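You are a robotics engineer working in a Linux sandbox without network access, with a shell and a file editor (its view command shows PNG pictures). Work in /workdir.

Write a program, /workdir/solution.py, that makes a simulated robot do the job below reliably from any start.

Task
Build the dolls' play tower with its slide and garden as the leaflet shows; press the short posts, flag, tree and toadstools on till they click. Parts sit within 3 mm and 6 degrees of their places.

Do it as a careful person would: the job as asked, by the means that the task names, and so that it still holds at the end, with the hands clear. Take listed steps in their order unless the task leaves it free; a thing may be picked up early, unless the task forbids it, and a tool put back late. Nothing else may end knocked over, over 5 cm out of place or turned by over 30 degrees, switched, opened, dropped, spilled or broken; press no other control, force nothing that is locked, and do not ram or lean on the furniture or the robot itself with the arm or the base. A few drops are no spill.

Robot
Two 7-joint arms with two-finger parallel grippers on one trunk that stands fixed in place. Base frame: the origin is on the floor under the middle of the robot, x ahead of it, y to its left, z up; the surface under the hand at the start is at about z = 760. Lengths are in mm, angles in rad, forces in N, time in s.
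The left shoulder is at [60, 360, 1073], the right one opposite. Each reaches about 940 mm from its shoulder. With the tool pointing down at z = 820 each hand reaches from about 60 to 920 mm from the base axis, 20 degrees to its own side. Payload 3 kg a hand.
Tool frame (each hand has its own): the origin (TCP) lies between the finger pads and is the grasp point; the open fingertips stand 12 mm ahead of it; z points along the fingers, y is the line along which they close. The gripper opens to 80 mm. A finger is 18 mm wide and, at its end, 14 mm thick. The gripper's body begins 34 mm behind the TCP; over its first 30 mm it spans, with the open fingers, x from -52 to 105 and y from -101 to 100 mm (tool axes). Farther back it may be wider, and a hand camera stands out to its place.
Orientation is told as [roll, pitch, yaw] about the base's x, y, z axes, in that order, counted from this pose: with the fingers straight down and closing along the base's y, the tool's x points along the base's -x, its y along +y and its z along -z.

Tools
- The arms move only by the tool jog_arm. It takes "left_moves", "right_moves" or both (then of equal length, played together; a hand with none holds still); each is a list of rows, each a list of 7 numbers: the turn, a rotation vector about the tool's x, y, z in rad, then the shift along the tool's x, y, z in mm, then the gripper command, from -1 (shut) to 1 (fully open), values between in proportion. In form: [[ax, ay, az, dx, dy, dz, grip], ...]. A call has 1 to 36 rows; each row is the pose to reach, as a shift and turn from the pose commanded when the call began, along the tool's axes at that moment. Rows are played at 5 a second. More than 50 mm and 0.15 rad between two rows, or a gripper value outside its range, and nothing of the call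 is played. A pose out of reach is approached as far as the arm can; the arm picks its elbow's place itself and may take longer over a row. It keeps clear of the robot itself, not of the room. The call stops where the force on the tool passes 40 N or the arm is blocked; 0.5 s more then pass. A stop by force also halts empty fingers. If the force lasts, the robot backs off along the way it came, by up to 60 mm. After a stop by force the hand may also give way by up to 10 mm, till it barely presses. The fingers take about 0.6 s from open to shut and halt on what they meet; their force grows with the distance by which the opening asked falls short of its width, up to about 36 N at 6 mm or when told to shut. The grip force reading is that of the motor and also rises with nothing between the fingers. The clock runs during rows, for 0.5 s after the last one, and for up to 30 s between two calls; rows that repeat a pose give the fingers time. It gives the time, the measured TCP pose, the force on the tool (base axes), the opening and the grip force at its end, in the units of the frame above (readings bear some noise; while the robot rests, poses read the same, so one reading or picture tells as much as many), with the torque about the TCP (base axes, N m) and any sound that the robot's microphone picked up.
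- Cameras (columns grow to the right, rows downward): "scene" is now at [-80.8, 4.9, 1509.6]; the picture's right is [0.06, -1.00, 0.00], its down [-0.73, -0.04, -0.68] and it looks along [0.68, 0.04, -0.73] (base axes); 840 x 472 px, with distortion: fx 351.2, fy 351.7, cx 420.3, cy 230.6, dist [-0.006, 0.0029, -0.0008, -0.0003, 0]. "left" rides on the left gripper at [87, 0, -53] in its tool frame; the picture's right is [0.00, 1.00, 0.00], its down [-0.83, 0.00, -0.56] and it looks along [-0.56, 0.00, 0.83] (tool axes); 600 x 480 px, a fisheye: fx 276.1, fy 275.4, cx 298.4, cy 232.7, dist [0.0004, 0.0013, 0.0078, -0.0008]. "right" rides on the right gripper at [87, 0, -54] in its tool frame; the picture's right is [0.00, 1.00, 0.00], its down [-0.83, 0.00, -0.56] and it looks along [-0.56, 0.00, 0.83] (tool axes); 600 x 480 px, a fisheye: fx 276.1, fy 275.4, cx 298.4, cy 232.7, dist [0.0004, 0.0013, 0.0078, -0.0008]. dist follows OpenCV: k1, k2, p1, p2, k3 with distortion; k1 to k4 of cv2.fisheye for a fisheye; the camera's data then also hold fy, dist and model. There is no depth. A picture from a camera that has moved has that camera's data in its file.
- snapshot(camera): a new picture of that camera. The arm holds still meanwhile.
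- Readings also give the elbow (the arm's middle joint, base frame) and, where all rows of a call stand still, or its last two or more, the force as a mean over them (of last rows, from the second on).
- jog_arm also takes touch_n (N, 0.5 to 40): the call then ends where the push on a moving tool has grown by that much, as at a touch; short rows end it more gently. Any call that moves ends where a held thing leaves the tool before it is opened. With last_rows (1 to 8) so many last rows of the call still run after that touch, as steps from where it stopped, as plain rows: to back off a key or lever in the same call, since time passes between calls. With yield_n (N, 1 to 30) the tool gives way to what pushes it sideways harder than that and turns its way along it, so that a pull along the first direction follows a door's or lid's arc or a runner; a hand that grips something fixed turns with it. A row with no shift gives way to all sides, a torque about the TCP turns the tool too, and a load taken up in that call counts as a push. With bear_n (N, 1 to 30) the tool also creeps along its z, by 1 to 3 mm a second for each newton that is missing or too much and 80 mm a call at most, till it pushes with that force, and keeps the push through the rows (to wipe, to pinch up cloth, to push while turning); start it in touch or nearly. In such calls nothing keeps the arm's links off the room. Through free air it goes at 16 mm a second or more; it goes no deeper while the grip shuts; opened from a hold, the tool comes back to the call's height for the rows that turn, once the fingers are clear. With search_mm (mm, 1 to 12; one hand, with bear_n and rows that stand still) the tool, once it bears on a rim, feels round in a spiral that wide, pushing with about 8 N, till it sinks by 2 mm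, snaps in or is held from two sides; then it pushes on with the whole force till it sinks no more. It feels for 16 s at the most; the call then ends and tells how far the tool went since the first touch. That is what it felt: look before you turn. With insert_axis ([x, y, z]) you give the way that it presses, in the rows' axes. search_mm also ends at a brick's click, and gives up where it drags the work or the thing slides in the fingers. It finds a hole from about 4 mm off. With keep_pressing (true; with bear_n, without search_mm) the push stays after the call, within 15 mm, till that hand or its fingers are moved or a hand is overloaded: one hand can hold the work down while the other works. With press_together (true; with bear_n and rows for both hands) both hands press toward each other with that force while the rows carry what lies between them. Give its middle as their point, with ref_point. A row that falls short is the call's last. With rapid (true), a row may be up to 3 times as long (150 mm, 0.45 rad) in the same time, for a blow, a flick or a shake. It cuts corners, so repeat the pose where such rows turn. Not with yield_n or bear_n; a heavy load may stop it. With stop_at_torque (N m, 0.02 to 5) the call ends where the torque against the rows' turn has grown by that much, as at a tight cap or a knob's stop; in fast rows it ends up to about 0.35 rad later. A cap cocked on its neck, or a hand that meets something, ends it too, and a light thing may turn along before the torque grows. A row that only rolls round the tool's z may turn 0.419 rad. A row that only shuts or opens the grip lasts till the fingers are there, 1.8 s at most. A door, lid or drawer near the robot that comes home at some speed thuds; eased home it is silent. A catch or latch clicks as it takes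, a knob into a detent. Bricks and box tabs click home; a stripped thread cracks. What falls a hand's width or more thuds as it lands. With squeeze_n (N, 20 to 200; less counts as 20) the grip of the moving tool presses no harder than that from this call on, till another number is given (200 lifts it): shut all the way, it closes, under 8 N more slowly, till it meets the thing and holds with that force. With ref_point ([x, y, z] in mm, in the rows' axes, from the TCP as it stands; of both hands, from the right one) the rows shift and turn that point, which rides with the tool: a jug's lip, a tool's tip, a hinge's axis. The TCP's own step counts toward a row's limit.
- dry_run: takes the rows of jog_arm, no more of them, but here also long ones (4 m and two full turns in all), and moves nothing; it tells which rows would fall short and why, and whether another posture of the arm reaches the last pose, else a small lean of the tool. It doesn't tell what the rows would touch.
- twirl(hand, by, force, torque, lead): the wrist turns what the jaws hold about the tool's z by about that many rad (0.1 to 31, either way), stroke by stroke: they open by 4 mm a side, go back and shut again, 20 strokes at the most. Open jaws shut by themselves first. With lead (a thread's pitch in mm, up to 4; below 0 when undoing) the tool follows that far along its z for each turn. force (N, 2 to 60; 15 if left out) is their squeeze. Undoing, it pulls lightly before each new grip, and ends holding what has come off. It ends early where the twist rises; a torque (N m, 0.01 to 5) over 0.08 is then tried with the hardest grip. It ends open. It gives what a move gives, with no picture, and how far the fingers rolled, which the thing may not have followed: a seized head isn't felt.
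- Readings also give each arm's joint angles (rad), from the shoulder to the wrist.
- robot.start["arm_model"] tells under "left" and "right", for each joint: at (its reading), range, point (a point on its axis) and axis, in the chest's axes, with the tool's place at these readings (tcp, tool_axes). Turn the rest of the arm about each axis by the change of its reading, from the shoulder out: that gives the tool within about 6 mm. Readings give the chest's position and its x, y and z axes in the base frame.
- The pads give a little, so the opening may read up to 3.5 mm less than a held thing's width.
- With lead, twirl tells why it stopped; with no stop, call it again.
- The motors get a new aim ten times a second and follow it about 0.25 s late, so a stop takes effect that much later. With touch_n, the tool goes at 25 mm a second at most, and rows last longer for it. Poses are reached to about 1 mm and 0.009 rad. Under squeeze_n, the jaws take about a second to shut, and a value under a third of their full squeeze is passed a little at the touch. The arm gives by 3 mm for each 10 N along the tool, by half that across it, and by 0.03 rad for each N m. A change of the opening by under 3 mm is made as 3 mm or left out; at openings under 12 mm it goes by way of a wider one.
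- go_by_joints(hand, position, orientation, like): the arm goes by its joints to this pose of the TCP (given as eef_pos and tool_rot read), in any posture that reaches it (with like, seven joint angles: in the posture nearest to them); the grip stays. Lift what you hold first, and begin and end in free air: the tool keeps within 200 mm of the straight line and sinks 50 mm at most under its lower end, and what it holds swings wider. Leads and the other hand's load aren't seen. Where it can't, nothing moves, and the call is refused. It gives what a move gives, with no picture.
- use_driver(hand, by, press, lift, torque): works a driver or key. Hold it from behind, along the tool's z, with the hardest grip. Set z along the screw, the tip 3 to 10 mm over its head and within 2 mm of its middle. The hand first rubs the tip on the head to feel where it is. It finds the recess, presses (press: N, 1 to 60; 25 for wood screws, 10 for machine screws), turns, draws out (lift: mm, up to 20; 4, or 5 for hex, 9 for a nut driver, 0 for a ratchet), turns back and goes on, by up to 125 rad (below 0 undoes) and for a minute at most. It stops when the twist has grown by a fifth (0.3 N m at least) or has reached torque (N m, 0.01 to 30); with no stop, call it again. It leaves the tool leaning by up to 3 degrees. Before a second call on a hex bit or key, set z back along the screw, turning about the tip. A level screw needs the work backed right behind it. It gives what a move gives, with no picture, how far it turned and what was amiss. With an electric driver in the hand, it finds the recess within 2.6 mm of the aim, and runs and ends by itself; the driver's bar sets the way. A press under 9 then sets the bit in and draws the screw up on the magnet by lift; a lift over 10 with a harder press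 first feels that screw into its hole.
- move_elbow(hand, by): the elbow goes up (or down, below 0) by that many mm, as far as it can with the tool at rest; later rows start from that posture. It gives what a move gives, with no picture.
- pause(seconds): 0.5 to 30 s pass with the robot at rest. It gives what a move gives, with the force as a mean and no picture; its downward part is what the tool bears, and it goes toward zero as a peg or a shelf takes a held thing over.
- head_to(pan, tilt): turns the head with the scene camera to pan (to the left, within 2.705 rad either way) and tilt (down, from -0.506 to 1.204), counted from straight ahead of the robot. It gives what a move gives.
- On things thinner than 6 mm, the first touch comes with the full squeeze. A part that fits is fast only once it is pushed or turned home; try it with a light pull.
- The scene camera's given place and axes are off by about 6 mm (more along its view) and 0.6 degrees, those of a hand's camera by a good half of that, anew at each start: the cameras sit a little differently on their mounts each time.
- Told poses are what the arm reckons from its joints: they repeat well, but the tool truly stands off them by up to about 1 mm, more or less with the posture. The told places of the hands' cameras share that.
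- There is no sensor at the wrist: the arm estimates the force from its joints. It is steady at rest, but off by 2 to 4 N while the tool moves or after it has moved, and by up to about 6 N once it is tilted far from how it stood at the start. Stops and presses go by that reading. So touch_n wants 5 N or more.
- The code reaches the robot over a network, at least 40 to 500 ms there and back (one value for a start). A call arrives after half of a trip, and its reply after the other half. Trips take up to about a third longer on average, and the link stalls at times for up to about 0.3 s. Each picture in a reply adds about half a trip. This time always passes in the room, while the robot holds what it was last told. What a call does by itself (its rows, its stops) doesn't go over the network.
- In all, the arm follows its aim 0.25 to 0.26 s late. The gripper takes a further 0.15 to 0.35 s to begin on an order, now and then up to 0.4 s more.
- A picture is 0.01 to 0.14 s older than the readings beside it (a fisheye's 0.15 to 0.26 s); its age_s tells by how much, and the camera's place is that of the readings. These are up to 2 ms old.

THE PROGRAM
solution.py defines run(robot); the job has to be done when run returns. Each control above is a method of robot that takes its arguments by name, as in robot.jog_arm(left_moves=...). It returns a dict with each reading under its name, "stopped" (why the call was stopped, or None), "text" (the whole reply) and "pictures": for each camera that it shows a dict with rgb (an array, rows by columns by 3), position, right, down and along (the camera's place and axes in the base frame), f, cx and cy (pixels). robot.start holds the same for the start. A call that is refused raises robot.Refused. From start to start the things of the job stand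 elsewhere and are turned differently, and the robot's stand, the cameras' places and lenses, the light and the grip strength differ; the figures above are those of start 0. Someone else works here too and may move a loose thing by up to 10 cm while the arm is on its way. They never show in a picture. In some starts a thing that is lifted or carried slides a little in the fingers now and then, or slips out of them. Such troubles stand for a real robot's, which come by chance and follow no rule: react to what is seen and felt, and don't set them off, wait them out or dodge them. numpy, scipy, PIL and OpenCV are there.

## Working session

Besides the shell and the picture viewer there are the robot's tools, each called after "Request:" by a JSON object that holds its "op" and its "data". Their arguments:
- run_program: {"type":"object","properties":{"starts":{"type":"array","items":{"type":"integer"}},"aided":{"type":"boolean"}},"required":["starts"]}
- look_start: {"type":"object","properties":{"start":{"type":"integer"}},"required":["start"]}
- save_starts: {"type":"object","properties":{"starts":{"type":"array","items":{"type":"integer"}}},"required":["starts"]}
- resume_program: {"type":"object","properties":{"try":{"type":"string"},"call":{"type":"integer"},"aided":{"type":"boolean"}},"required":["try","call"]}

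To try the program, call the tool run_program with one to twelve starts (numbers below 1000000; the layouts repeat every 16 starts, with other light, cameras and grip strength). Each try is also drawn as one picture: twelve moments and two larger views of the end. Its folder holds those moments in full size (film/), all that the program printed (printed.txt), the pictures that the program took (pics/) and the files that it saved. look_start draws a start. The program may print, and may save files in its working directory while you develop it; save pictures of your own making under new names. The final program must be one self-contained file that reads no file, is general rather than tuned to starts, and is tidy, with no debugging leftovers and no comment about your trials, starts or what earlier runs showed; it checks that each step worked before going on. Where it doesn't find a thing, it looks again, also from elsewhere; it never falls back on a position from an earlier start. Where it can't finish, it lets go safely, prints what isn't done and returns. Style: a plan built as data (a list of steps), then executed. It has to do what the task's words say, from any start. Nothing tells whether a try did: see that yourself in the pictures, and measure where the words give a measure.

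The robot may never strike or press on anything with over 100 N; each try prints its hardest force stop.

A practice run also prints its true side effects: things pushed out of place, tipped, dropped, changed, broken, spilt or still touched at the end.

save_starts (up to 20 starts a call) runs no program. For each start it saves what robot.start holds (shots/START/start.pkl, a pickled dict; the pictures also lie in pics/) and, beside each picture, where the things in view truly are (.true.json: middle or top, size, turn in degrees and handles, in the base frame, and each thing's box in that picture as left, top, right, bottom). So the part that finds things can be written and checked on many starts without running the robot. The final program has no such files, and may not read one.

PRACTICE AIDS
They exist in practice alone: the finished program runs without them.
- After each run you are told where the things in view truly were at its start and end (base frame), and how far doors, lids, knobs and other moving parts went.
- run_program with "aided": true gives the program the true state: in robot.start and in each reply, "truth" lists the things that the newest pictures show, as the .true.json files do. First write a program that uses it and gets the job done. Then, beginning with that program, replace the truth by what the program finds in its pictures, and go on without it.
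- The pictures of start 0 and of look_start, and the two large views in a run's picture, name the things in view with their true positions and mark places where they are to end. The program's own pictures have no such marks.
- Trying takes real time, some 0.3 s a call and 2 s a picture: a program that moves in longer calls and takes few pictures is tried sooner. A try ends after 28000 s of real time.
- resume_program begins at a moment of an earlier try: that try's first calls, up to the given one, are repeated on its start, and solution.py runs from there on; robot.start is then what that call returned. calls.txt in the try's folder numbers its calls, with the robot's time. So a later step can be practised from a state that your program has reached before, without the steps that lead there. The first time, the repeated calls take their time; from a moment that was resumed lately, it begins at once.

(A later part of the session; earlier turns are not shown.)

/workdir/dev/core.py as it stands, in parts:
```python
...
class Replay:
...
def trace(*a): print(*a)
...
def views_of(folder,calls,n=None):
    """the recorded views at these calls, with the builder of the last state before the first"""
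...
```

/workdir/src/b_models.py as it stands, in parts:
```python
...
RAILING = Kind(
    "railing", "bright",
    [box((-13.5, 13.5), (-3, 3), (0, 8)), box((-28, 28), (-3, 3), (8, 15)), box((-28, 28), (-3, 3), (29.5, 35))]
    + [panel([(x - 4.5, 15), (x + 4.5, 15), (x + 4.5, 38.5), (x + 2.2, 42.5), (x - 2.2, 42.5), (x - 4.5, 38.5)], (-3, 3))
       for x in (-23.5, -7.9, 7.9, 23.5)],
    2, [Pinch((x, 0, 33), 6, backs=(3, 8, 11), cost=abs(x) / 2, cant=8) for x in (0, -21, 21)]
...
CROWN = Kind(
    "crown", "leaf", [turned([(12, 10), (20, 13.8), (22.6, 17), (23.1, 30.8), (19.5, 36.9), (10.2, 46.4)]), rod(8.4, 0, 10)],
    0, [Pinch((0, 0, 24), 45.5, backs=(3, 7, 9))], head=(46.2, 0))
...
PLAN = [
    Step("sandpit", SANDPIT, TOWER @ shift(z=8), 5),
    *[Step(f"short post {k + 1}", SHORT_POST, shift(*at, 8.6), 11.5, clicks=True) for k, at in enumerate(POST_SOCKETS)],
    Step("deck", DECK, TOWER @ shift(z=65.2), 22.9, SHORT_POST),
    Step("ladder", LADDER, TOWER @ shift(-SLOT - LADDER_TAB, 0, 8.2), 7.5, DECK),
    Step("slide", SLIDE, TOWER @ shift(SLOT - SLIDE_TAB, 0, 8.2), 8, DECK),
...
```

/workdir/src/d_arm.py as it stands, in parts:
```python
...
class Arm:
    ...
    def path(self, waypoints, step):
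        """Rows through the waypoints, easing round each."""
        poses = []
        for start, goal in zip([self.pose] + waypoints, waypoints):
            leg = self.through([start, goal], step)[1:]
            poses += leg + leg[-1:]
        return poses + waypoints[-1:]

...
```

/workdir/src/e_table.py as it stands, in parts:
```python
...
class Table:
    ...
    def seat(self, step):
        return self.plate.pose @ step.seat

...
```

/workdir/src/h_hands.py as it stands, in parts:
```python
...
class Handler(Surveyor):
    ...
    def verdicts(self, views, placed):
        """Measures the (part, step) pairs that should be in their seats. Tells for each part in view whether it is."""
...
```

```bash
cd /workdir && sed -n 1990,2290p solution.py
```

```text
CLINGING = (5, 5, 3, 0.03, 0.03, 0.03)
SWINGS = [(0, 0, z, 0, angle, 0) for z in (0, -10) for angle in (0, 0.35, -0.35, 0.7, -0.7)]
# How far the plate, and the parts that take another, may show from their poses.
PLATE_SEEN = (4, 4, 0.5, 0.002, 0.002, 0.03)
HOST_SEEN = (1.5, 1.5, 0.5, 0.004, 0.004, 0.02)
# Places to try round a seat: toward the camera, where it judges worst, and across.
PECKS = [(0, 0, 0)] + [(sign * x, sign * y, 0) for x, y in ((1.8, 0), (0.9, 1.4), (0.9, -1.4), (3.6, 0), (0, 2.8), (2.7, 1.4),
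                                                            (2.7, -1.4), (1.8, 2.8), (1.8, -2.8)) for sign in (1, -1)]
IN_SEAT = 3.5
# A hand that turns by so much while it feels for the way in has sunk on one side of the part only.
TIPPED = 0.045
CLICK_FORCES = (18, 27, 33)
STRIP_FORCE = 34
# After so many setbacks in one grip, a part is just laid down.
HOPELESS = 4
CLOSE_VIEWS = [(75, 0, 170), (0, 0, 170), (-85, 5, 170), (-170, 5, 170)]


@dataclass
class Hold:
    """A part between the fingers."""
    arm: Arm
    part: Thing
    grip: Grip
    inside: np.ndarray        # the part's pose in the tool's frame
    taken: np.ndarray         # that pose when it was taken, or when it was last seen to have slid
    setbacks: int = 0
    clings: bool = False      # whether it has come along with the open fingers

    @property
    def pose(self):
        return self.arm.pose @ self.inside

    @property
    def width(self):
        return self.grip.pinch.width

    @property
    def load(self):
        return apply(self.inside, self.part.kind.solid.surface[::3])

    @property
    def firm(self):
        """Whether the fingers still stand as far apart as the part is wide."""
        return self.arm.width > max(self.width - 4, 0.5 * self.width)

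    def tool_for(self, seat, height):
        """The tool's pose at which the part stands at a height over a seat."""
        return shift(z=height) @ aligned(self.part.kind, seat, self.pose) @ inverse(self.inside)


class Handler(Surveyor):
    """Picks and places parts under the eye of the hand's camera."""

    aim = None                # the reach that a hand is on its way to

    def approach(self, part, reach):
        """Brings the open hand to a part, measuring on the way where it lies."""
        table, arm, self.aim = self.table, reach.arm, reach
        part.pose = reach.part
        relative = inverse(part.pose) @ reach.tool
        self.call_up(arm)
        arm.opening = reach.grip.opening
        ready = reach.tool @ STAND_OFF
        way = Planner(table).way_out(arm, ready, 60, arm.opening)
        self.travel(arm, way.pop())
        views = [self.look(arm)]
        table.review(views[-1], table.things)
        arm.ease(way + [part.pose @ relative @ STAND_OFF])
        views.append(self.look(arm))
        table.review(views[-1], [part])
        pose, result = table.fitted(views, part.kind, part.pose, (3, 3, 0.6, 0.003, 0.003, 0.1), (6, 3, 2), part)
        if result.good:
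            part.pose = aligned(part.kind, pose, reach.part)
        elif result.filled < 0.35 or len(part.missed_from) < 2:
            part.miss(views[-1])
            part.lost = True
            raise Trouble(f"the {part.kind.name} does not show clearly")
        part.missed_from.clear()
        tool = part.pose @ relative
        arm.ease([tool @ shift(z=-36), tool], 8)

    def pick(self, part, take):
        arm, grip = take.arm, take.grip
        self.approach(part, take)
        arm.grip(0)
        if abs(arm.width + 0.5 - grip.pinch.width) > min(3.5, 0.6 * grip.pinch.width):
            raise Trouble(f"the fingers shut to {arm.width:.1f} mm")
        x, _, z = apply(inverse(arm.pose) @ part.pose, grip.pinch.point) - apply(inverse(grip.tool), grip.pinch.point)
        inside = shift(x, 0, z) @ inverse(grip.tool)
        self.hold, part.clicked, part.laid_out = Hold(arm, part, grip, inside, inside), False, False

    def snatch(self, part, take):
        """Takes a part by whatever comes between the pads, which serves only to lay it down elsewhere."""
        arm = take.arm
        self.approach(part, take)
        arm.grip(0)
        if arm.width < 1.5:
            raise Trouble("the fingers shut on nothing")
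        inside = inverse(arm.pose) @ part.pose
        self.hold = Hold(arm, part, replace(take.grip, pinch=Pinch((0, 0, 0), arm.width + 0.5)), inside, inside, HOPELESS)

    def lift(self):
        hold = self.hold
        hold.part.pose = hold.pose
        hold.arm.ease([shift(z=self.table.depth(hold.part) + LIFT) @ hold.arm.pose], 8)

    def inspect_hold(self, view):
        """Measures how the part sits between the fingers."""
        hold, kind = self.hold, self.hold.part.kind
        to_camera = inverse(view.pose) @ view.tool
        sights = self.table.sights([view], kind, view.tool @ hold.inside, hold.part)

        def inside(values):
            return hold.taken @ hold.grip.frame @ nudge(values) @ inverse(hold.grip.frame)

        def fitted(sigmas, reaches, start=None):
            return fit(sights, lambda values: [to_camera @ inside(values)] * len(sights), sigmas, reaches, start, 0.6)

        result = firm = fitted(AS_TAKEN, (6, 3, 2))
        for sigmas, start in [(SUNK, None)] + [(SWUNG, start) for start in SWINGS]:
            if start is None or not result.sure and not (kind.pale and result.good):
                other = fitted(sigmas, (30, 14, 6, 3, 2), start)
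                if (other.against(result.values) > 8 + 2 * result.against(other.values)
                        and other.share > max(result.share - 0.03, min(2 * firm.share, 0.55)) and other.filled > result.filled - 0.1):
                    result = other
        if not hold.firm or result.share < 0.28:
            raise Trouble("the part is not seen between the fingers")
        hold.inside = inside(result.values)
        if result is not firm:
            hold.taken = hold.inside
        hold.part.pose = hold.pose

    def measure_plate(self, views):
        """Brings the plate's pose up to date. Gives the shift by which the views show it off that level pose."""
        table = self.table
        table.review(views[-1], [table.plate])
        pose, result = table.fitted(views, PLATE, table.plate.pose, PLATE_SEEN, (10, 5, 3, 2))
        if not result.good and result.sought > 80 and table.plate.miss(views[-1]):
            raise Changed("the plate is not where it was")
        if not result.good or result.sought < 80:
            return np.eye(4)
        table.move_plate(pose)
        return pose @ inverse(table.plate.pose)

    def find_seat(self, views, step):
        """Where the part has to go, as the plate and the parts that take it show in the views."""
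        table = self.table
        seat = self.measure_plate(views) @ table.seat(step)
        sights, poses = [], []
        for host in table.parts:
            if host.step and host.kind is step.host:
                found = table.sights(views, host.kind, host.pose, host)
                sights += found
                poses += [inverse(table.seat(step)) @ host.pose] * len(found)
        if not sights:
            return seat

        def poses_at(values):
            return [inverse(sight[0].pose) @ seat @ nudge(values) @ pose for sight, pose in zip(sights, poses)]

        result = fit(sights, poses_at, HOST_SEEN, (10, 6, 3, 2))
        return seat @ nudge(result.values)

    def carry(self, move):
        """Brings the held part to just over its goal, measuring both on the way. Gives the goal's pose."""
        hold, step, self.aim = self.hold, move.step, move.put
        arm, kind, travel = hold.arm, hold.part.kind, move.travel
        ready = shift(z=travel + LIFT) @ move.put.tool
        way = Planner(self.table, hold.part).way_out(arm, ready, 35, hold.width, hold.load)
        self.travel(arm, way[-1])
        views, goal = [], move.put.part
        for height in (None, travel + LIFT, travel + 4):
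            if height:
                arm.ease([hold.tool_for(goal, height)], 12)
            views = views[-1:] + [self.look(arm)]
            self.inspect_hold(views[-1])
            if not height:
                self.table.review(views[-1], self.others())
            if step:
                goal = self.find_seat(views, step)
            tool = hold.tool_for(goal, 0)
            if not arm.reaches(tool, 5) or Planner(self.table, hold.part).room(arm, tool, hold.grip.opening)[0] < -2:
                raise Trouble("the hand has no room with the part as it sits in the fingers")
        return goal

    def line_up(self, seat, height):
        """Brings the held part exactly over a seat, coming down to it each time so that the joints rest alike."""
        hold = self.hold
        for _ in range(3):
            goal = hold.tool_for(seat, height)
            if np.linalg.norm((hold.pose - seat)[:2, 3]) < 0.35 and angle_between(goal, hold.arm.pose) < 0.007:
                break
            hold.arm.move([shift(z=5) @ goal, goal], 10)

    def sink(self, seat):
        """Lowers the held part till it touches. Gives its height over the seat."""
        hold = self.hold
        hold.arm.push(-UP * (max((hold.pose - seat)[2, 3], 0) + 6), 6)
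        return (hold.pose - seat)[2, 3]

    def feel(self, seat, radius):
        """Lets the held part, which is in touch, feel round for its way in. Gives its height over the seat."""
        arm = self.hold.arm
        before = arm.pose
        arm.play([before] * 2, bear_n=10, search_mm=radius, insert_axis=[float(v) for v in -before[2, :3]])
        if angle_between(before, arm.pose) > TIPPED:
            raise Trouble("the part has tipped over a rim")
        return self.sink(seat)

    def insert(self, seat, travel):
        """Lets the held part down into its seat; where it meets a rim, tries round about and then feels for it."""
        arm, lowest, highest = self.hold.arm, math.inf, travel
        across = turn(z=heading(arm.pose))
        for peck in PECKS:
            self.line_up(shift(*apply(across, peck)) @ seat, travel + 4)
            height = self.sink(seat)
            highest = max(highest, height)
            home = IN_SEAT + min(highest - travel, 4)
            if home < height < lowest - 0.4:
                lowest = height
                arm.press(12)
                height = self.sink(seat)
                if home < height < highest - 1.2:
                    height = self.feel(seat, 2)
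            if height < home:
                return
        self.line_up(seat, travel + 4)
        if self.sink(seat) > home and self.feel(seat, 5) > home:
            raise Trouble("the part does not go in")

    def click(self, arm, heard_before):
        """Presses harder and harder till a click is heard. Tells whether one was."""
        for force in CLICK_FORCES:
            if arm.clicks == heard_before:
                arm.press(force)
        return arm.clicks > heard_before

    def centre(self, step):
        """Shifts the seated part, and with it the loose posts under it, to stand plumb over its place on the plate."""
        arm, error = self.hold.arm, (self.table.seat(step) - self.hold.pose)[:3, 3] * [1, 1, 0]
        if np.linalg.norm(error) > 1:
            arm.push(error * min(2.5 / np.linalg.norm(error), 1), 6)

    def release(self):
        """Opens the fingers and draws them back. Gives a view from there.

        A part that comes along is gripped again, and the next time the open fingers first push down to strip it off.
        """
        hold, self.hold = self.hold, None
        arm, part = hold.arm, hold.part
        arm.grip(hold.grip.opening)
        if hold.clings and arm.push(-UP * 6, 6):
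            arm.press(STRIP_FORCE)
        arm.ease([arm.pose @ STAND_OFF])
        view = self.look(arm)
        _, stayed = self.table.fitted([view], part.kind, part.pose, SEATED, without=part)
        _, came = self.table.fitted([view], part.kind, hold.pose, CLINGING, (24, 12, 6, 3, 2), part)
        if (came.good and came.score > stayed.score or came.filled > stayed.filled + 0.3) and not part.clicked:
            arm.grip(0)
            if hold.firm:
                self.hold, hold.clings = hold, True
                hold.setbacks += HOPELESS // 2
                raise Changed(f"the {part.kind.name} clings to a finger")
            arm.grip(hold.grip.opening)
        return view

    def place(self, move):
        hold, step = self.hold, move.step
        arm, part = hold.arm, hold.part
        goal, heard_before = self.carry(move), arm.clicks
        if move.travel:
            self.insert(goal, move.travel)
        else:
            self.sink(goal)
        if step and step.clicks:
            part.clicked = self.click(arm, heard_before)
        elif step:
            arm.press(9)
        if step and step.sways:
            self.centre(step)
        part.pose, part.doubt = aligned(part.kind, goal, hold.pose), 2.0
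        view = self.release()
        if step:
            self.check_seat(part, step, arm, [view, self.look_across(arm, part)])
        elif lean(goal) > 0.01:
            part.pose, part.lost, part.laid_out = self.table.settled(part.kind, part.pose), True, True
        else:
            self.table.review(view, [part])

    def verdicts(self, views, placed):
        """Measures the (part, step) pairs that should be in their seats. Tells for each part in view whether it is."""
        table, found = self.table, {}
        offset = self.measure_plate(views)
        for part, step in placed:
            seat = aligned(part.kind, table.seat(step), part.pose)
            _, result = table.fitted(views, part.kind, offset @ seat, SEATED, (14, 8, 4, 2), part)
            shows = result.good or result.filled > 0.6 and (part.clicked or part.kind.pale and result.faint)
            if result.sought > 60:
                pose = table.perched(views, part, offset @ seat, varied(part.kind, seat, result.values))
                found[part] = table.sits(replace(part, pose=pose, lost=not shows), step)
```

```bash
cd /workdir && sed -n 2290,2580p solution.py
```

```text
                found[part] = table.sits(replace(part, pose=pose, lost=not shows), step)
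        return found

    def check_seat(self, part, step, arm, views):
        """Makes sure that a part sits in its seat: by these views, or else by more from all round."""
        table = self.table
        part.pose = aligned(part.kind, table.seat(step), part.pose)
        first = self.verdicts(views, [(part, step)]).get(part)
        if not first:
            views = self.look_round(arm, part.middle, CLOSE_VIEWS)
            if not self.verdicts(views, [(part, step)]).get(part, first is None):
                pose, result = table.fitted(views, part.kind, part.pose, ANYHOW, (16, 8, 4, 2), part)
                part.step, part.pose, part.lost = None, table.perched(views, part, part.pose, pose), not result.good
                raise Trouble(f"the {part.kind.name} does not sit in its place")
        part.pose = aligned(part.kind, table.seat(step), part.pose)

    def look_across(self, arm, part):
        """A view of a part that the hand has just left, from a quarter turn round."""
        spin = arm.spin(arm.pose) / DEG
        return self.look_round(arm, part.middle, [(spin - math.copysign(85, spin + 45), 5, 170)])[0]

    def press_home(self, part, step):
        """Presses with the fingertips on a part that stands in its seat but has not clicked."""
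        planner = Planner(self.table, part)
        reaches = [planner.reach(arm, grip, part.kind, part.pose, LIFT) for arm in self.arms for grip in presses(part.kind)]
        reach = min(filter(None, reaches), key=lambda reach: reach.cost + reach.grip.cost, default=None)
        if not reach:
            raise Trouble(f"no hand can press on the {part.kind.name}")
        arm, heard_before = reach.arm, reach.arm.clicks
        self.approach(part, reach)
        arm.push(-UP * 14, 6)
        part.clicked = self.click(arm, heard_before)
        arm.ease([arm.pose @ STAND_OFF])
        self.check_seat(part, step, arm, [self.look(arm), self.look_across(arm, part)])

    def lay_down(self):
        """Lays the held part on a bare piece of the table, leaning the hand where that helps to right it or to pry it off."""
        hold, table = self.hold, self.table
        arm, part = hold.arm, hold.part
        planner, held = Planner(table, part), np.vstack([hold.load, *hand_corners(hold.width)])
        options = []
        for tilt in np.arange(45 if hold.clings else -30, 61, 15) * DEG:
            attitude = turn(y=-tilt) @ FINGERS_DOWN
            lowest = apply(attitude, held)[:, 2].min()
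            fall = apply(attitude, hold.load)[:, 2].min() - lowest
            merit = 8 * lean(part.kind.toppled(attitude @ hold.inside)) + fall / 4 + abs(tilt)
            for (cost, spot), yaw in product(table.free_spots(part)[:5], np.arange(8) * math.pi / 4):
                pose = turn(z=yaw) @ attitude
                pose[:3, 3] = spot - [*apply(pose @ hold.inside, part.kind.solid.middle)[:2], lowest - 5]
                options.append((merit + cost + planner.strain(arm, pose, hold.grip.opening, 50, math.inf), pose))
        cost, pose = min(options, key=lambda option: option[0], default=(math.inf, None))
        if cost < math.inf:
            self.travel(arm, shift(z=50) @ pose)
        arm.touch(arm.path([shift(z=table.height - 10 - apply(arm.pose, held)[:, 2].min()) @ arm.pose], 2.0), 6)
        part.pose, part.lost, part.laid_out = hold.pose, True, False
        self.release()
        part.pose = table.settled(part.kind, part.pose)

    def recover(self, trouble):
        """Brings the hand that was at work into a safe state and sees what has become of the things near it."""
        hold, aim, self.aim = self.hold, self.aim, None
        if aim and not isinstance(trouble, Changed) and LEFT_THE_TOOL not in str(trouble):
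            aim.arm.failures.append(aim.tool)
            if hold:
                hold.setbacks += 1
        if hold:
            hold.arm.grip(0)
            if hold.firm:
                self.lift()
                return
            self.hold, part = None, hold.part
            part.pose, part.lost = shift(z=self.table.height - hold.pose[2, 3]) @ hold.pose, True
        if aim:
            arm = aim.arm
            arm.grip(aim.grip.opening)
            if min(Planner(self.table).room(arm, arm.pose, arm.opening)) < 12:
                arm.ease([arm.pose @ STAND_OFF])
            self.table.review(self.look(arm), self.others())


# ---------------------------------------------------------------------------
# Carrying out the plan
# ---------------------------------------------------------------------------

DETOUR_COST = 3.5
AWKWARD_COST, WORST_COST = 35.0, 60.0
ATTEMPTS = 16
REPAIRS = 2
OVERVIEWS = [(0, -10, 260), (75, 0, 260), (-85, 0, 260), (-170, 5, 260)]


class Stuck(Exception):
    """The job cannot go on."""


class Builder(Handler):
    """Chooses the moves for each step and sees them through."""

    def loose(self, kind=None):
        return [part for part in self.table.parts if not (part.step or part.lost) and kind in (None, part.kind)]

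    def in_the_way(self, step):
        return [part for part in self.others() if part in self.loose() and self.table.blocks(part, step)]

    def next_step(self, kind):
        return next(step for step in self.open_steps() if step.kind is kind)

    def open_steps(self):
        return [step for step in PLAN if not any(part.step is step for part in self.table.parts)]

    def set_aside(self, part, bound, away_from=None):
        """The best move that stands a part where it can be taken to its seat later, or None."""
        table, best, steps, step = self.table, None, self.open_steps(), self.next_step(part.kind)
        now, later = Planner(table, part), Planner(table, part, ahead=steps[:steps.index(step)])
        for cost, stand, depth in table.stands(part):
            if distance(stand, part.pose) < 15 or (away_from is not None and distance(stand, away_from) < 140):
                continue
            move = now.transfer(self.arms, part, stand, depth, bound - cost)
            onward = move and later.transfer(self.arms, Thing(part.kind, stand), table.seat(step), step.travel,
                                             bound - cost - move.cost)
            if onward:
                best = move
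                best.cost = bound = cost + move.cost + onward.cost
        return best

    def forward(self, part, step, bound):
        """The best move that brings a part to its seat, or else to a stand on the way there, or None."""
        move = Planner(self.table, part).transfer(self.arms, part, self.table.seat(step), step.travel, bound)
        if move:
            move.step, bound = step, move.cost
        return bound > DETOUR_COST and self.set_aside(part, bound - DETOUR_COST) or move

    def make_way(self, part, step, bound):
        """The best move that sets aside another part which is in the way of this one, or None."""
        best, seat = None, self.table.seat(step)
        for other in self.loose():
            if other is not part and min(distance(other.pose, part.pose), distance(other.pose, seat)) < 140:
                freed = Planner(self.table, part, other).transfer(self.arms, part, seat, step.travel, bound)
                move = freed and self.set_aside(other, bound - freed.cost, part.pose)
                if move:
                    best = move
                    best.cost = bound = move.cost + freed.cost
        return best

    def lay_out(self, part, step):
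        """The move that lays a part in the open, righted as far as may be and so that it can be taken on, or None."""
        planner = Planner(self.table, part)
        moves = list(islice(planner.lay_outs(self.arms, part), 8))
        for move in moves:
            if self.forward(Thing(part.kind, self.table.settled(part.kind, move.put.part)), step, AWKWARD_COST):
                return move
        if moves:
            return moves[0]
        take = planner.grab(self.arms, part)
        if take:
            return Move(part, take, None, take.cost, 0.0)
        gaps = {other: part.kind.solid.gap(apply(inverse(part.pose) @ other.pose, other.kind.solid.surface)).min()
                for other in self.loose() if other is not part}
        neighbours = sorted((other for other in gaps if gaps[other] < 40), key=gaps.get)
        return next(filter(None, (self.set_aside(other, WORST_COST, part.pose) for other in neighbours)), None)

    def next_move(self, step):
        """The move that does the step, or one that leads up to it."""
        best, bound, parts = None, WORST_COST, self.in_the_way(step)
        for part in parts:
            if len(parts) > 1 or part.kind is not step.kind:
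                move = self.set_aside(part, AWKWARD_COST, self.table.seat(step)) or self.lay_out(part, self.next_step(part.kind))
                if move:
                    return move
        parts = [part for part in parts if part.kind is step.kind] or self.loose(step.kind)
        for plan, extra in ((self.forward, 0), (self.make_way, DETOUR_COST)):
            for part in parts:
                move = bound > extra and plan(part, step, bound - extra)
                if move:
                    best, bound = move, move.cost + (0 if move.step else DETOUR_COST)
        for part in parts:
            if bound > AWKWARD_COST and (not best or lean(part.pose) > 0.1 and not part.laid_out):
                best = self.lay_out(part, step) or best
        if not best:
            for part in parts:
                part.lost = True
            raise Trouble("no hand can bring the part to its place")
        return best

    def onward_move(self, step):
        """The move that brings the held part to its seat or else aside, in the grip that it has now, or None."""
        table, hold = self.table, self.hold
        part, best, bound = hold.part, None, WORST_COST
        goals = [(DETOUR_COST + 6 + cost, stand, depth, None) for cost, stand, depth in table.stands(part) if hold.setbacks < HOPELESS]
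        if part.kind is step.kind and hold.setbacks < HOPELESS - 1 and not self.in_the_way(step):
            goals.insert(0, (0.0, table.seat(step), step.travel, step))
        planner, grip = Planner(table, part), replace(hold.grip, tool=inverse(hold.inside))
        for cost, goal, travel, its_step in goals:
            put = planner.reach(hold.arm, grip, part.kind, goal, travel + LIFT, bound - cost)
            if put:
                bound = cost + put.cost
                best = Move(part, None, put, bound, travel, its_step)
        return best

    def find_lost(self, kind):
        """Looks once for each thing that has gone missing, and again for those that are needed now."""
        for thing in sorted(self.table.things, key=lambda thing: (thing.kind is not PLATE, thing.kind is not kind)):
            needed = thing.kind is PLATE or (thing.kind is kind and not self.loose(kind))
            while thing.lost and (thing.kind is PLATE or not self.hold) and thing.searches < (2 if needed else 1):
                self.find(thing)
        if self.table.plate.lost or not (self.hold or self.loose(kind)):
            raise Stuck(f"the {PLATE.name if self.table.plate.lost else kind.name} is not to be found")

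    def advance(self, step):
        """Does the next thing that the step needs."""
        self.find_lost(step.kind)
        seated = [part for part in self.loose(step.kind) if self.table.sits(part, step)]
        if self.hold:
            move = self.onward_move(step)
            self.place(move) if move else self.lay_down()
        elif not seated:
            move = self.next_move(step)
            self.pick(move.part, move.take) if move.put else self.snatch(move.part, move.take)
            self.lift()
            self.place(move) if move.put else self.lay_down()
        else:
            part = seated[0]
            for _ in range(2):
                if step.clicks and not part.clicked:
                    self.press_home(part, step)
            part.step, part.pose = step, aligned(part.kind, self.table.seat(step), part.pose)
        self.aim = None

    def carry_out(self, step):
        for _ in range(ATTEMPTS):
            if step not in self.open_steps():
                return
            try:
                self.advance(step)
            except Trouble as trouble:
                print(f"{step.name}: {trouble}")
                with suppress(Trouble):
                    self.recover(trouble)
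        if step in self.open_steps():
            raise Stuck(f"{step.name} did not work")

    def inspect(self):
        """Looks at the tower from all round and opens again the steps whose parts are out of place and within reach."""
        table = self.table
        middle = table.plate.middle + 70 * UP
        arm = self.nearest_arm(middle)
        views = self.look_round(arm, middle, OVERVIEWS)
        built = [part for part in table.parts if part.step]
        covered = [SANDPIT] + [part.step.host for part in built] + [RAILING for part in built if part.kind is ROOF]
        with suppress(Changed):
            for part, sits in self.verdicts(views, [(part, part.step) for part in built if part.kind not in covered]).items():
                if not sits:
                    with suppress(Trouble):
                        self.check_seat(part, part.step, arm, views)

    def build(self):
        """Carries out the plan, going back to any step that an inspection opens again."""
        for count, step in enumerate(PLAN, 1):
            self.carry_out(step)
            for _ in range(REPAIRS * step.inspected):
                self.inspect()
                undone = [step for step in self.open_steps() if step in PLAN[:count]]
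                if not undone:
                    break
                for again in undone:
                    self.carry_out(again)

    def finish(self):
        """Lets go of what is held and takes the hands clear."""
        with suppress(Trouble):
            if self.hold:
                self.lay_down()
        for arm in sorted(self.arms, key=lambda arm: -abs(arm.pose[1, 3])):
            with suppress(Trouble):
                self.park(arm)


def run(robot):
    builder = Builder(robot)
    try:
        builder.prepare()
        builder.build()
    except (Trouble, Stuck) as trouble:
        print(f"Stopped: {trouble}")
    builder.finish()
    undone = [step.name for step in builder.open_steps()]
    print(f"Not done: {', '.join(undone)}" if undone else "The play tower is built.")
```

```bash
cd /workdir && cat dev/core.py && cat dev/rec.py && grep -n "trace" src/h_hands.py src/i_builder.py && ls runs/051_start96 | head -80 && tail -15 runs/051_start96/trace.txt
```

```text
import glob,pickle,sys,os,json,time
for _f in sorted(glob.glob('/workdir/src/[a-y]_*.py')):
    exec(compile(open(_f).read(),_f,'exec'))
class FakeRobot:
    class Refused(Exception): pass
    def __init__(s,start): s.start=start
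def save(name,rgb):
    if rgb.dtype!=np.uint8: rgb=(np.clip(rgb,0,1)*255).astype(np.uint8)
    cv2.imwrite('/workdir/pics/'+name+'.png',np.ascontiguousarray(rgb[...,::-1]))
def overlay(view,items,k=4,pad=14,size=None,flip=True,whole=False):
    """items: (shape, pose in camera frame)"""
    px=np.vstack([view.pixels(apply(T,s.outline(inverse(T)[:3,3],2000)[0])) for s,T in items]+[np.zeros((0,2))])
    px=px[(np.abs(px)<2000).all(1)]
    if whole or not len(px): lo=np.zeros(2);hi=view.size
    else: lo=np.maximum(px.min(0)-pad,0).astype(int); hi=np.minimum(px.max(0)+pad,view.size).astype(int)
    if size:
        k=min(size[0]/(hi-lo)[0],size[1]/(hi-lo)[1]); c=(lo+hi)/2; W,H=size
    else:
        c=(lo+hi)/2; W,H=((hi-lo)*k).astype(int)
    M=np.array([[k,0,W/2-k*c[0]],[0,k,H/2-k*c[1]]])
    if flip: M=np.array([[-k,0,W/2+k*c[0]],[0,-k,H/2+k*c[1]]])
    im=(np.clip(cv2.warpAffine(view.rgb,M,(int(W),int(H)),flags=cv2.INTER_CUBIC),0,1)*255).astype(np.uint8)
    for u in px@M[:,:2].T+M[:,2]:
        cv2.circle(im,(int(round(u[0]*16)),int(round(u[1]*16))),14 if k>1.6 else 6,(255,255,0),-1,cv2.LINE_AA,4)
    return im
def ortho(view,cam,o,ex,ey,w,h,res=5,step=10,grid=True):
    u=(np.arange(int(w*res))+.5)/res-w/2; v=h/2-(np.arange(int(h*res))+.5)/res
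    P=np.asarray(o,float)+u[None,:,None]*np.asarray(ex,float)+v[:,None,None]*np.asarray(ey,float)
    im=(np.clip(cv2.remap(view.rgb,view.pixels(apply(inverse(cam),P)).astype(np.float32),None,cv2.INTER_CUBIC),0,1)*255).astype(np.uint8)
    if grid:
      for k in range(-60,61):
        x=int(round((k*step+w/2)*res-.5)); y=int(round((h/2-k*step)*res-.5))
        if 0<=x<im.shape[1]:
            im[::4,x]=(255,255,255) if k else (0,0,255); cv2.putText(im,str(k*step),(x+2,12),0,.4,(0,0,0),1)
        if 0<=y<im.shape[0]:
            im[y,::4]=(255,255,255) if k else (0,0,255); cv2.putText(im,str(k*step),(2,y-2),0,.4,(0,0,0),1)
    return im
def tile(ims,cols):
    H=max(i.shape[0] for i in ims); W=max(i.shape[1] for i in ims)
    ims=[np.pad(i,((0,H-i.shape[0]),(0,W-i.shape[1]),(0,0))) for i in ims]
    ims+= [np.zeros_like(ims[0])]*(-len(ims)%cols)
    return np.vstack([np.hstack(ims[i:i+cols]) for i in range(0,len(ims),cols)])
def truth(s):
    T={}
    for c in ['scene','left','right']:
        for t in json.load(open(f'/workdir/shots/{s}/pics/000_{c}.true.json'))['things']:
            T[(t['name'],tuple(t['centre']))]=t
    o={}
    for t in T.values(): o.setdefault(t['name'],[]).append(t)
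    return o
np.set_printoptions(precision=2,suppress=True,linewidth=160)
class Replay:
    class Refused(Exception): pass
    class End(BaseException): pass
    def __init__(s,folder,stop=None):
        f=glob.glob(f'/workdir/runs/{folder}/rec.pkl')[0]
        s.start,s.log=pickle.load(open(f,'rb')); s.n=0; s.stop=stop
    def __getattr__(s,name):
        def call(**kw):
            if s.n>=len(s.log) or s.n==s.stop: raise s.End()
            nm,k,rep=s.log[s.n]; s.n+=1
            if nm!=name: print('replay diverged at',s.n,nm,name); raise s.End()
            if isinstance(rep,tuple): raise s.Refused(rep[1])
            rep=dict(rep)
            if rep.get('pictures'): rep['pictures']={c:{**p,'rgb':cv2.imdecode(p['rgb'],1)} for c,p in rep['pictures'].items()}
            return rep
        return call
class _U(pickle.Unpickler):
    def persistent_load(s,p):
        K={k.name:k for k in [k for k,_ in KIT]+[TRAY,PLATE]}
        return {'kind':lambda n:K[n],'step':lambda n:[x for x in PLAN if x.name==n][0],'robot':lambda n:None,'cls':lambda n:globals()[n]}[p[0]](p[1])
@cache
def _wb(folder): return {a:white_balance(p) for a,p in Replay(folder).start['pictures'].items()}
def state(folder,n,robot=None):
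    b=Builder.__new__(Builder); b.__dict__.update(_U(open(glob.glob(f'/workdir/runs/{folder}/state_{n}.pkl')[0],'rb')).load())
    for a in b.arms:
        a.robot=robot
        if not hasattr(a,'white_balance'): a.white_balance=_wb(folder)[a.name]
    return b
def trace(*a): print(*a)
def tilt_of(g): return round(math.degrees(math.atan2(g.tool[2,0],-g.tool[2,2])))
def replay(folder,n,stop,show=None):
    """runs the builder on recorded replies from state n up to call stop; gives builder and the views with snapshots of hold/table"""
    R=Replay(folder); base=0
    if R.start.get('clock',1)>0.5: base=min(int(f.split('state_')[1][:-4]) for f in glob.glob(f'/workdir/runs/{folder}/state_*.pkl'))
    R.n=n-base; R.stop=stop-base; b=state(folder,n,R); seen={}; _l=Arm.look; _p=Arm.play; last=[None]
    def note():
        if last[0]:
            k,v=last[0]; seen[k]=(v,[(t.kind,t.pose.copy()) for t in b.table.things]); last[0]=None
    def look(self):
        note(); v=_l(self); last[0]=(R.n+base,v); return v
    def play(self,*a,**k):
        note(); return _p(self,*a,**k)
    Arm.look=look; Arm.play=play
    try:
        for st in b.open_steps(): b.carry_out(st)
    except R.End: pass
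    except Trouble as e: print('Trouble',e)
    finally: note(); Arm.look=_l; Arm.play=_p
    return b,seen
def shown(seen,k,names,size=(420,420),also=(),pad=25):
    v,things=seen[k]; cam=inverse(v.pose)
    c=[(np.linalg.norm(p[:3,3]-v.tool[:3,3]),kd,p) for kd,p in things if kd.name in names]
    _,kd,p=min(c,key=lambda x:x[0])
    return overlay(v,[(kd.looks[0][0],cam@p)]+[(sh,cam@things[-1][1]) for sh in also],size=size,pad=pad)
def views_of(folder,calls,n=None):
    """the recorded views at these calls, with the builder of the last state before the first"""
    ns=sorted(int(f.split('state_')[1][:-4]) for f in glob.glob(f'/workdir/runs/{folder}/state_*.pkl'))
    b=state(folder,n or max([k for k in ns if k<=calls[0]] or ns[:1])); R=Replay(folder); base=ns[0] if R.start.get('clock',1)>0.5 else 0; out=[]
    for c in calls:
        while R.log[c-1-base][0]!='snapshot': c+=1
        nm,k,rep=R.log[c-1-base]; arm=[a for a in b.arms if a.name==k['camera']][0]; p=rep['pictures'][arm.name]
        w=next((r[arm.name+'_width'] for _,_,r in R.log[c-1-base::-1] if arm.name+'_width' in r),80.)
        v=View({**p,'rgb':cv2.imdecode(p['rgb'],1)},arm); v.tool=v.told@inverse(arm.camera); v.hand=hand_in_view(w); out.append(v)
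    return b,out
def both(v,kind,pose,size=(330,330),pad=30):
    import copy
    it=[(kind.looks[0][0],inverse(v.pose)@pose)]; w=copy.copy(v); w.rgb=np.repeat(v.likely(kind.colour)[...,None],3,2)*.7
    return [overlay(v,it,size=size,pad=pad),overlay(w,it,size=size,pad=pad)]
class _P(pickle.Pickler):
    def persistent_id(s,o):
        if isinstance(o,Kind): return ('kind',o.name)
        if isinstance(o,Step): return ('step',o.name)
        if isinstance(o,Replay): return ('robot',0)
        if isinstance(o,type) and globals().get(o.__name__) is o and o.__module__==Kind.__module__: return ('cls',o.__name__)
def save_state(b,path):
    for a in b.arms: a.reply={k:v for k,v in a.reply.items() if k!='pictures'}
    with open(path,'wb') as f: _P(f).dump(b.__dict__)
# dev only: records replies for replay, saves the state at each step for resuming
import pickle as _pk, traceback as _tb, time as _tm, os as _os, json as _js
np.set_printoptions(precision=2,suppress=True,linewidth=200)
_R=[None]
_LOG=open('trace.txt','w')
def trace(*a): print(f'[{_R[0].base+len(_R[0].log)}]' if _R[0] else '',*a,file=_LOG,flush=True)
class _Rec:
    def __init__(s,r): s._r=r; s.start=r.start; s.Refused=r.Refused; s.log=[]; s.base=0
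    def __getattr__(s,name):
        f=getattr(s._r,name)
        def call(**kw):
            try: rep=f(**kw)
            except s.Refused as e:
                s.log.append((name,kw,('refused',str(e)))); trace('REFUSED',name,e); raise
            d=dict(rep)
            if d.get('pictures'): d['pictures']={c:{**p,'rgb':cv2.imencode('.jpg',np.asarray(p['rgb']),[1,98,cv2.IMWRITE_JPEG_SAMPLING_FACTOR,cv2.IMWRITE_JPEG_SAMPLING_FACTOR_444])[1]} for c,p in d['pictures'].items()}
            s.log.append((name,kw,d)); return rep
        return call
_KINDS={k.name:k for k in [k for k,_ in KIT]+[TRAY,PLATE]}
class _P(_pk.Pickler):
    def persistent_id(s,o):
        if isinstance(o,Kind): return ('kind',o.name)
        if isinstance(o,Step) and any(o is x for x in PLAN): return ('step',o.name)
        if isinstance(o,_Rec): return ('robot',0)
        if isinstance(o,type) and globals().get(o.__name__) is o and o.__module__==Kind.__module__: return ('cls',o.__name__)
class _U(_pk.Unpickler):
    def persistent_load(s,p):
        return {'kind':lambda n:_KINDS[n],'step':lambda n:[x for x in PLAN if x.name==n][0],'robot':lambda n:_R[0],'cls':lambda n:globals()[n]}[p[0]](p[1])
_run=run; _carry=Builder.carry_out
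_CFG=_js.load(open('/workdir/dev/cfg.json'))
class _Stop(BaseException): pass
def _saving(self,step,*a):
    n=_R[0].base+len(_R[0].log)
    if step.name==_CFG.get('until'): raise _Stop()
    with open(f'state_{n}.pkl','wb') as f: _P(f).dump(self.__dict__)
    trace('state',step.name); return _carry(self,step,*a)
Builder.carry_out=_saving
def run(robot):
    r=_R[0]=_Rec(robot); t=_tm.time()
    try:
        if robot.start.get('clock',1)>0.5 and _CFG.get('state'):
            r.base=int(_CFG['state'].split('state_')[1].split('.')[0])
            def init(self,robot):
                self.__dict__.update(_U(open(_CFG['state'],'rb')).load())
                for a in self.arms:
                    a.robot=robot
                    if a.name+'_eef_pos' in robot.start: a._read(robot.start)
            Builder.__init__=init; Builder.prepare=lambda self:_CFG.get("inspect") and self.inspect()
            def skipping(self,step,*a):
                if not any(p.step is step for p in self.table.parts): return _saving(self,step,*a)
            Builder.carry_out=skipping
            if _CFG.get('skip_inspect'): Builder.inspect=lambda self:None
        _run(r)
    except _Stop: pass
    except Exception as e: trace(_tb.format_exc()); print(repr(e))
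    finally:
        _pk.dump((robot.start,r.log),open('rec.pkl','wb')); print('calls',len(r.log),'real s',round(_tm.time()-t),'cpu s',round(_tm.process_time()))
src/h_hands.py:81:        trace("part", result.values.round(2), round(result.share, 2), round(result.filled, 2), round(result.matched))
src/h_hands.py:136:        trace("hold", *[f"{r.values[:3].round(1)} {(r.values[3:] / DEG).round(1)} {r.share:.2f} {r.filled:.2f} {r.matched:.0f}" for r in [firm] + [result] * (result is not firm)], "SLID" * (result is not firm))
src/h_hands.py:149:        trace("plate", result.values[:3], result.values[3:] / DEG, round(result.share, 2), round(result.matched))
src/h_hands.py:174:        trace("host", result.values[:3], result.values[3:] / DEG, round(result.share, 2), round(result.matched))
src/h_hands.py:194:            trace("off", (hold.pose - goal)[:3, 3], round(offset_between(kind, goal, hold.pose)[1] / DEG, 1))
src/h_hands.py:208:        trace("lined", (hold.pose - seat)[:3, 3], round(angle_between(goal, hold.arm.pose) / DEG, 1))
src/h_hands.py:214:        trace("sunk", (hold.pose - seat)[:3, 3], hold.arm.force)
src/h_hands.py:222:        trace("search", radius, (self.hold.pose - seat)[:3, 3], arm.reply["stopped"])
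src/h_hands.py:254:                trace("pressed", force, round(arm.pose[2, 3] - z0, 1), arm.force)
src/h_hands.py:262:            trace("centred", error, (self.table.seat(step) - self.hold.pose)[:3, 3])
src/h_hands.py:274:            trace("stripped", arm.force, (hold.pose - part.pose)[:3, 3])
src/h_hands.py:279:        trace("released", *[f"{r.share:.2f} {r.filled:.2f} {r.matched:.0f}" for r in (stayed, came)])
src/h_hands.py:319:            trace("placed", step.name, result.values[:3], result.values[3:] / DEG, round(result.share, 2), round(result.filled, 2), round(result.matched), "plate", table.plate.pose[:3, 3])
src/i_builder.py:135:            trace("=>", move and move.step and move.step.name, move and round(move.cost, 1))
src/i_builder.py:139:            trace("==", move.part.kind.name, move.step and move.step.name, move.take.arm.name, round(math.acos(-move.take.tool[2, 2]) / DEG), move.put and round(math.acos(-move.put.tool[2, 2]) / DEG), move.put and move.take.grip.pinch.point, round(move.cost, 1))
src/i_builder.py:159:                trace("TROUBLE", trouble)
calls.txt
film
film.png
pics
printed.txt
rec.pkl
solution.py
state_134.pkl
state_162.pkl
state_192.pkl
state_217.pkl
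state_243.pkl
state_266.pkl
state_329.pkl
state_355.pkl
state_381.pkl
state_415.pkl
state_435.pkl
state_455.pkl
state_480.pkl
state_506.pkl
state_528.pkl
state_55.pkl
state_551.pkl
state_575.pkl
state_602.pkl
state_624.pkl
trace.txt
[638] off [ 0.05  0.49 12.14] 0.1
[639] lined [ 0.29  0.01 13.26] 0.1
[640] sunk [0.69 0.11 1.66] [-1.   0.6  1.8]
[641] heard snap
[641] pressed 18 -1.2 [-1.7  0.7  2.7]
[644] released 0.92 0.97 293 0.08 0.28 24
[646] plate [-0.49 -0.43 -0.49] [-0.05  0.03 -0.03] 0.93 1155
[646] placed crown [0.02 0.08 1.38] [-0.07  0.32  0.15] 0.8 0.92 459 plate [537.56 110.13 760.  ]
[655] plate [ 2.03 -1.32 -0.57] [ 0.02 -0.01 -0.06] 0.85 1761
[655] placed slide [ 0.14  0.37 -0.38] [ 0.02 -0.33 -0.25] 0.76 0.93 318 plate [539.6  108.81 760.  ]
[655] placed ladder [ 1.03  0.08 -1.66] [ 0.24  0.02 -0.38] 0.75 0.99 393 plate [539.6  108.81 760.  ]
[655] placed crown [ 0.61 -0.17 -0.09] [ 0.15  0.18 -0.25] 0.91 0.95 439 plate [539.6  108.81 760.  ]
[655] placed toadstool 1 [-1.25 -0.06  0.1 ] [-0.01 -0.18 -0.01] 0.71 0.96 180 plate [539.6  108.81 760.  ]
[655] placed toadstool 2 [-0.69 -0.15  0.13] [ 0.01 -0.03  0.06] 0.66 0.92 117 plate [539.6  108.81 760.  ]
[655] placed flag [-0.    0.07 -0.38] [ 0.21  0.33 -0.31] 0.87 0.98 268 plate [539.6  108.81 760.  ]
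```

```bash
cd /workdir/dev && cat > t_rail.py <<'EOF'
from core import *
import re
for d in sorted(glob.glob('/workdir/runs/0[35][136]_start*')):
    f=os.path.basename(d)
    if f[:3] not in('033','036','051') or not os.path.exists(d+'/rec.pkl'): continue
    tr=open(d+'/trace.txt').read()
    m=re.findall(r'\[(\d+)\] placed flag',tr)
    if len(m)<2: print(f,'no final inspection'); continue
    last=int(m[1]) if len(m)==2 else int(m[-1])
    R=Replay(f); snaps=[k+1 for k,(nm,_,_) in enumerate(R.log[:last]) if nm=='snapshot'][-4:]
    b,views=views_of(f,snaps)
    t=b.table
    for p in t.parts:
        if p.kind is CROWN: p.pose=t.seat(PLAN[-1]); p.step=PLAN[-1]
    print(f,snaps)
    try: print('   ',list(b.verdicts(views,[(p,p.step) for p in t.parts if p.step and p.kind in (RAILING,)]).values()))
    except Exception as e: print('   ',repr(e))
EOF
timeout 560 python t_rail.py 2>&1 | grep -v "^plate"
```

```text
033_start100 [556, 558, 560, 562]
placed railing 2 [-0.11  0.44 -0.44] [-0.07 -0.04 -0.58] 0.41 0.94 22 plate [625.96 -65.56 760.  ]
placed railing 1 [-0.5   0.43 -0.04] [-0.37 -0.06 -0.48] 0.63 0.85 184 plate [625.96 -65.56 760.  ]
gaps [0.28 0.23] [0.05 0.  ]
    [True]
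033_start110 [599, 601, 603, 605]
placed railing 1 [ 0.34 -0.23  0.33] [-0.4   0.22 -0.4 ] 0.74 0.86 261 plate [670.44  32.91 760.  ]
gaps [2.28 2.4 ] [0.9 1.5]
placed railing 2 [0.06 0.04 0.17] [ 0.01 -0.04 -0.24] 0.86 0.96 24 plate [670.44  32.91 760.  ]
    [True]
033_start111 [584, 586, 588, 590]
placed railing 2 [ 0.14 -0.01  7.33] [-0.22  0.02  1.05] 0.1 0.54 10 plate [617.74 -69.95 760.  ]
placed railing 1 [-0.12  0.41  0.42] [-0.1   0.04 -0.37] 0.67 0.72 211 plate [617.74 -69.95 760.  ]
gaps [0.99 0.87] [0.46 0.38]
    [False, True]
033_start66 [694, 696, 698, 700]
placed railing 1 [-0.94  0.14  1.24] [ 0.22 -0.3  -0.54] 0.81 0.82 192 plate [540.21 105.48 760.  ]
gaps [1.94 3.  ]
placed railing 2 [-0.78  0.51  0.02] [-0.41 -0.16 -0.16] 0.9 0.96 164 plate [540.21 105.48 760.  ]
gaps [1.03 0.47]
    [True, True]
033_start70 [574, 576, 578, 580]
placed railing 2 [-0.04  0.16  0.66] [-0.06 -0.1   0.04] 0.77 0.9 80 plate [610.24  35.35 760.  ]
placed railing 1 [-0.02 -0.57 -0.4 ] [ 0.11  0.15 -0.27] 0.66 0.83 203 plate [610.24  35.35 760.  ]
gaps [0.64 1.19] [0.28 1.02]
    [True, True]
033_start73 [608, 610, 612, 614]
placed railing 1 [0.89 1.51 0.37] [-0.05  0.24 -3.2 ] 0.53 0.84 101 plate [608.31  -5.49 760.  ]
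gaps [0.06 0.03]
placed railing 2 [ 0.29  0.28 -0.16] [-0.29 -0.   -0.09] 0.92 0.97 134 plate [608.31  -5.49 760.  ]
gaps [0.54 0.6 ]
    [True, True]
033_start88 no final inspection
033_start92 [577, 579, 581, 584]
placed railing 1 [-1.04 -0.45  0.8 ] [-0.27 -0.01  0.75] 0.88 0.9 280 plate [656.85 -46.11 760.  ]
gaps [0.25 1.17] [0.01 0.29]
placed railing 2 [0.02 0.1  1.44] [ 0.03  0.03 -0.26] 0.0 0.21 0 plate [656.85 -46.11 760.  ]
    [True]
036_start104 [585, 587, 589, 591]
placed railing 2 [-0.21 -0.24  0.5 ] [-0.08  0.06 -0.18] 0.83 0.92 128 plate [692.57  86.82 760.  ]
gaps [0.66 1.4 ]
placed railing 1 [-0.03 -0.31  0.22] [ 0.12  0.01 -0.3 ] 0.79 0.79 248 plate [692.57  86.82 760.  ]
gaps [1.51 2.08]
    [True, True]
036_start106 [565, 567, 569, 571]
placed railing 2 [ 0.6   0.59 -0.6 ] [ 0.04 -0.03  4.38] 0.52 0.79 66 plate [593.87  44.11 760.  ]
placed railing 1 [-0.64 -0.9   0.72] [-0.1   0.22  0.05] 0.74 0.87 273 plate [593.87  44.11 760.  ]
gaps [1.08 1.09] [0.   0.08]
    [True, True]
036_start65 [684, 686, 688, 691]
placed railing 1 [0.84 1.41 0.4 ] [-0.11  0.02 -2.97] 0.51 0.86 95 plate [688.47 -23.71 760.  ]
gaps [0.1  0.01]
placed railing 2 [-1.15 -0.26  0.48] [-0.09 -0.16 -0.1 ] 0.91 0.96 153 plate [688.47 -23.71 760.  ]
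gaps [0.46 0.91]
    [True, True]
036_start69 [545, 547, 549, 552]
placed railing 1 [-0.4  -0.05  0.35] [-0.18 -0.24  0.26] 0.83 0.9 254 plate [628.23 -28.9  760.  ]
gaps [1.51 1.15] [0.52 0.77]
placed railing 2 [ 0.13 -0.11  0.97] [0.16 0.05 0.59] 0.71 0.77 60 plate [628.23 -28.9  760.  ]
    [True, True]
036_start71 [605, 607, 609, 611]
placed railing 1 [0.37 0.92 0.74] [-0.09 -0.01 -4.41] 0.69 0.86 123 plate [604.37 -60.93 760.  ]
gaps [1.15 0.74]
placed railing 2 [0.25 0.01 0.55] [-0.36 -0.04  0.23] 0.9 0.98 129 plate [604.37 -60.93 760.  ]
gaps [0.   0.09]
    [True, True]
036_start83 [561, 563, 566, 569]
placed railing 1 [-0.04 -0.23 -0.87] [0.04 0.03 0.06] 0.84 0.96 230 plate [705.85 -14.4  760.  ]
gaps [0.06 0.05] [0.17 0.28]
placed railing 2 [-0.02 -0.04  0.07] [-0.01  0.   -0.13] 0.19 0.54 3 plate [705.85 -14.4  760.  ]
    [True]
036_start91 [575, 577, 579, 581]
placed railing 1 [ 0.41  0.21 -0.11] [-0.37  0.09 -0.01] 0.93 0.97 270 plate [525.63 -79.3  760.  ]
gaps [2.01 1.37] [1.09 1.16]
placed railing 2 [-0.07  0.01 -0.57] [-0.01 -0.01 -0.06] 1.0 0.38 4 plate [525.63 -79.3  760.  ]
    [True]
036_start93 no final inspection
051_start109 [574, 576, 578, 580]
placed railing 1 [0.5  0.22 0.56] [-0.1   0.22  0.31] 0.79 0.85 128 plate [631.92 -99.19 760.  ]
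gaps [3.73 0.68]
placed railing 2 [ 0.19 -0.51  0.56] [-0.05  0.04 -0.36] 0.77 0.89 166 plate [631.92 -99.19 760.  ]
    [np.False_, True]
051_start116 [566, 568, 570, 572]
placed railing 1 [-0.24 -0.23  0.38] [-0.13  0.14 -0.02] 0.69 0.72 236 plate [624.03 -63.99 760.  ]
gaps [1.44 1.49] [1.   0.86]
placed railing 2 [-0.24 -0.17 -0.87] [ 0.08 -0.03  0.24] 0.6 0.93 26 plate [624.03 -63.99 760.  ]
    [True]
051_start126 [593, 595, 597, 599]
placed railing 2 [-0.28  0.04  1.35] [-0.03 -0.13  0.47] 0.83 0.9 57 plate [666.66  33.49 760.  ]
placed railing 1 [-0.15 -0.89  0.31] [ 0.1   0.05 -0.08] 0.6 0.76 178 plate [666.66  33.49 760.  ]
gaps [1.01 1.25] [0.04 0.68]
    [True, True]
051_start76 [585, 587, 589, 592]
placed railing 1 [-0.73 -0.54  0.19] [-0.44 -0.03  0.57] 0.9 0.94 293 plate [658.78 -45.94 760.  ]
gaps [0.05 0.44] [0.06 0.46]
placed railing 2 [0. 0. 0.] [0. 0. 0.] 0.0 0.0 0 plate [658.78 -45.94 760.  ]
    [True]
051_start82 [623, 625, 627, 629]
placed railing 1 [ 0.22  0.14 -0.07] [ 0.2   0.02 -0.4 ] 0.8 0.83 184 plate [545.99 102.72 760.  ]
gaps [0.03 0.07]
placed railing 2 [0.45 0.5  0.34] [-0.26  0.25  0.15] 0.9 0.95 174 plate [545.99 102.72 760.  ]
    [True, True]
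051_start86 [578, 580, 582, 584]
placed railing 2 [-0.18  0.19 -0.14] [ 0.01 -0.06  0.65] 0.8 0.89 60 plate [603.24  31.   760.  ]
placed railing 1 [-0.55 -0.57 -0.1 ] [-0.11  0.18 -0.37] 0.74 0.79 237 plate [603.24  31.   760.  ]
gaps [0.42 0.18] [0.   0.02]
    [True, True]
051_start89 [602, 604, 606, 608]
placed railing 1 [0.28 1.56 0.12] [-0.21  0.21 -4.33] 0.66 0.86 129 plate [617.94 -12.69 760.  ]
gaps [0.87 0.8 ]
placed railing 2 [0.08 0.72 0.23] [-0.24 -0.04  0.14] 0.92 0.96 146 plate [617.94 -12.69 760.  ]
gaps [1.28 3.11]
    [True, True]
051_start96 [649, 651, 653, 655]
placed railing 1 [0.18 0.06 0.48] [-0.23  0.19  0.45] 0.88 0.96 165 plate [539.59 108.79 760.  ]
gaps [1.53 1.95]
placed railing 2 [-0.45  0.61 -0.  ] [-0.11 -0.12  0.61] 0.65 0.67 96 plate [539.59 108.79 760.  ]
gaps [0. 0.]
    [True, True]
```

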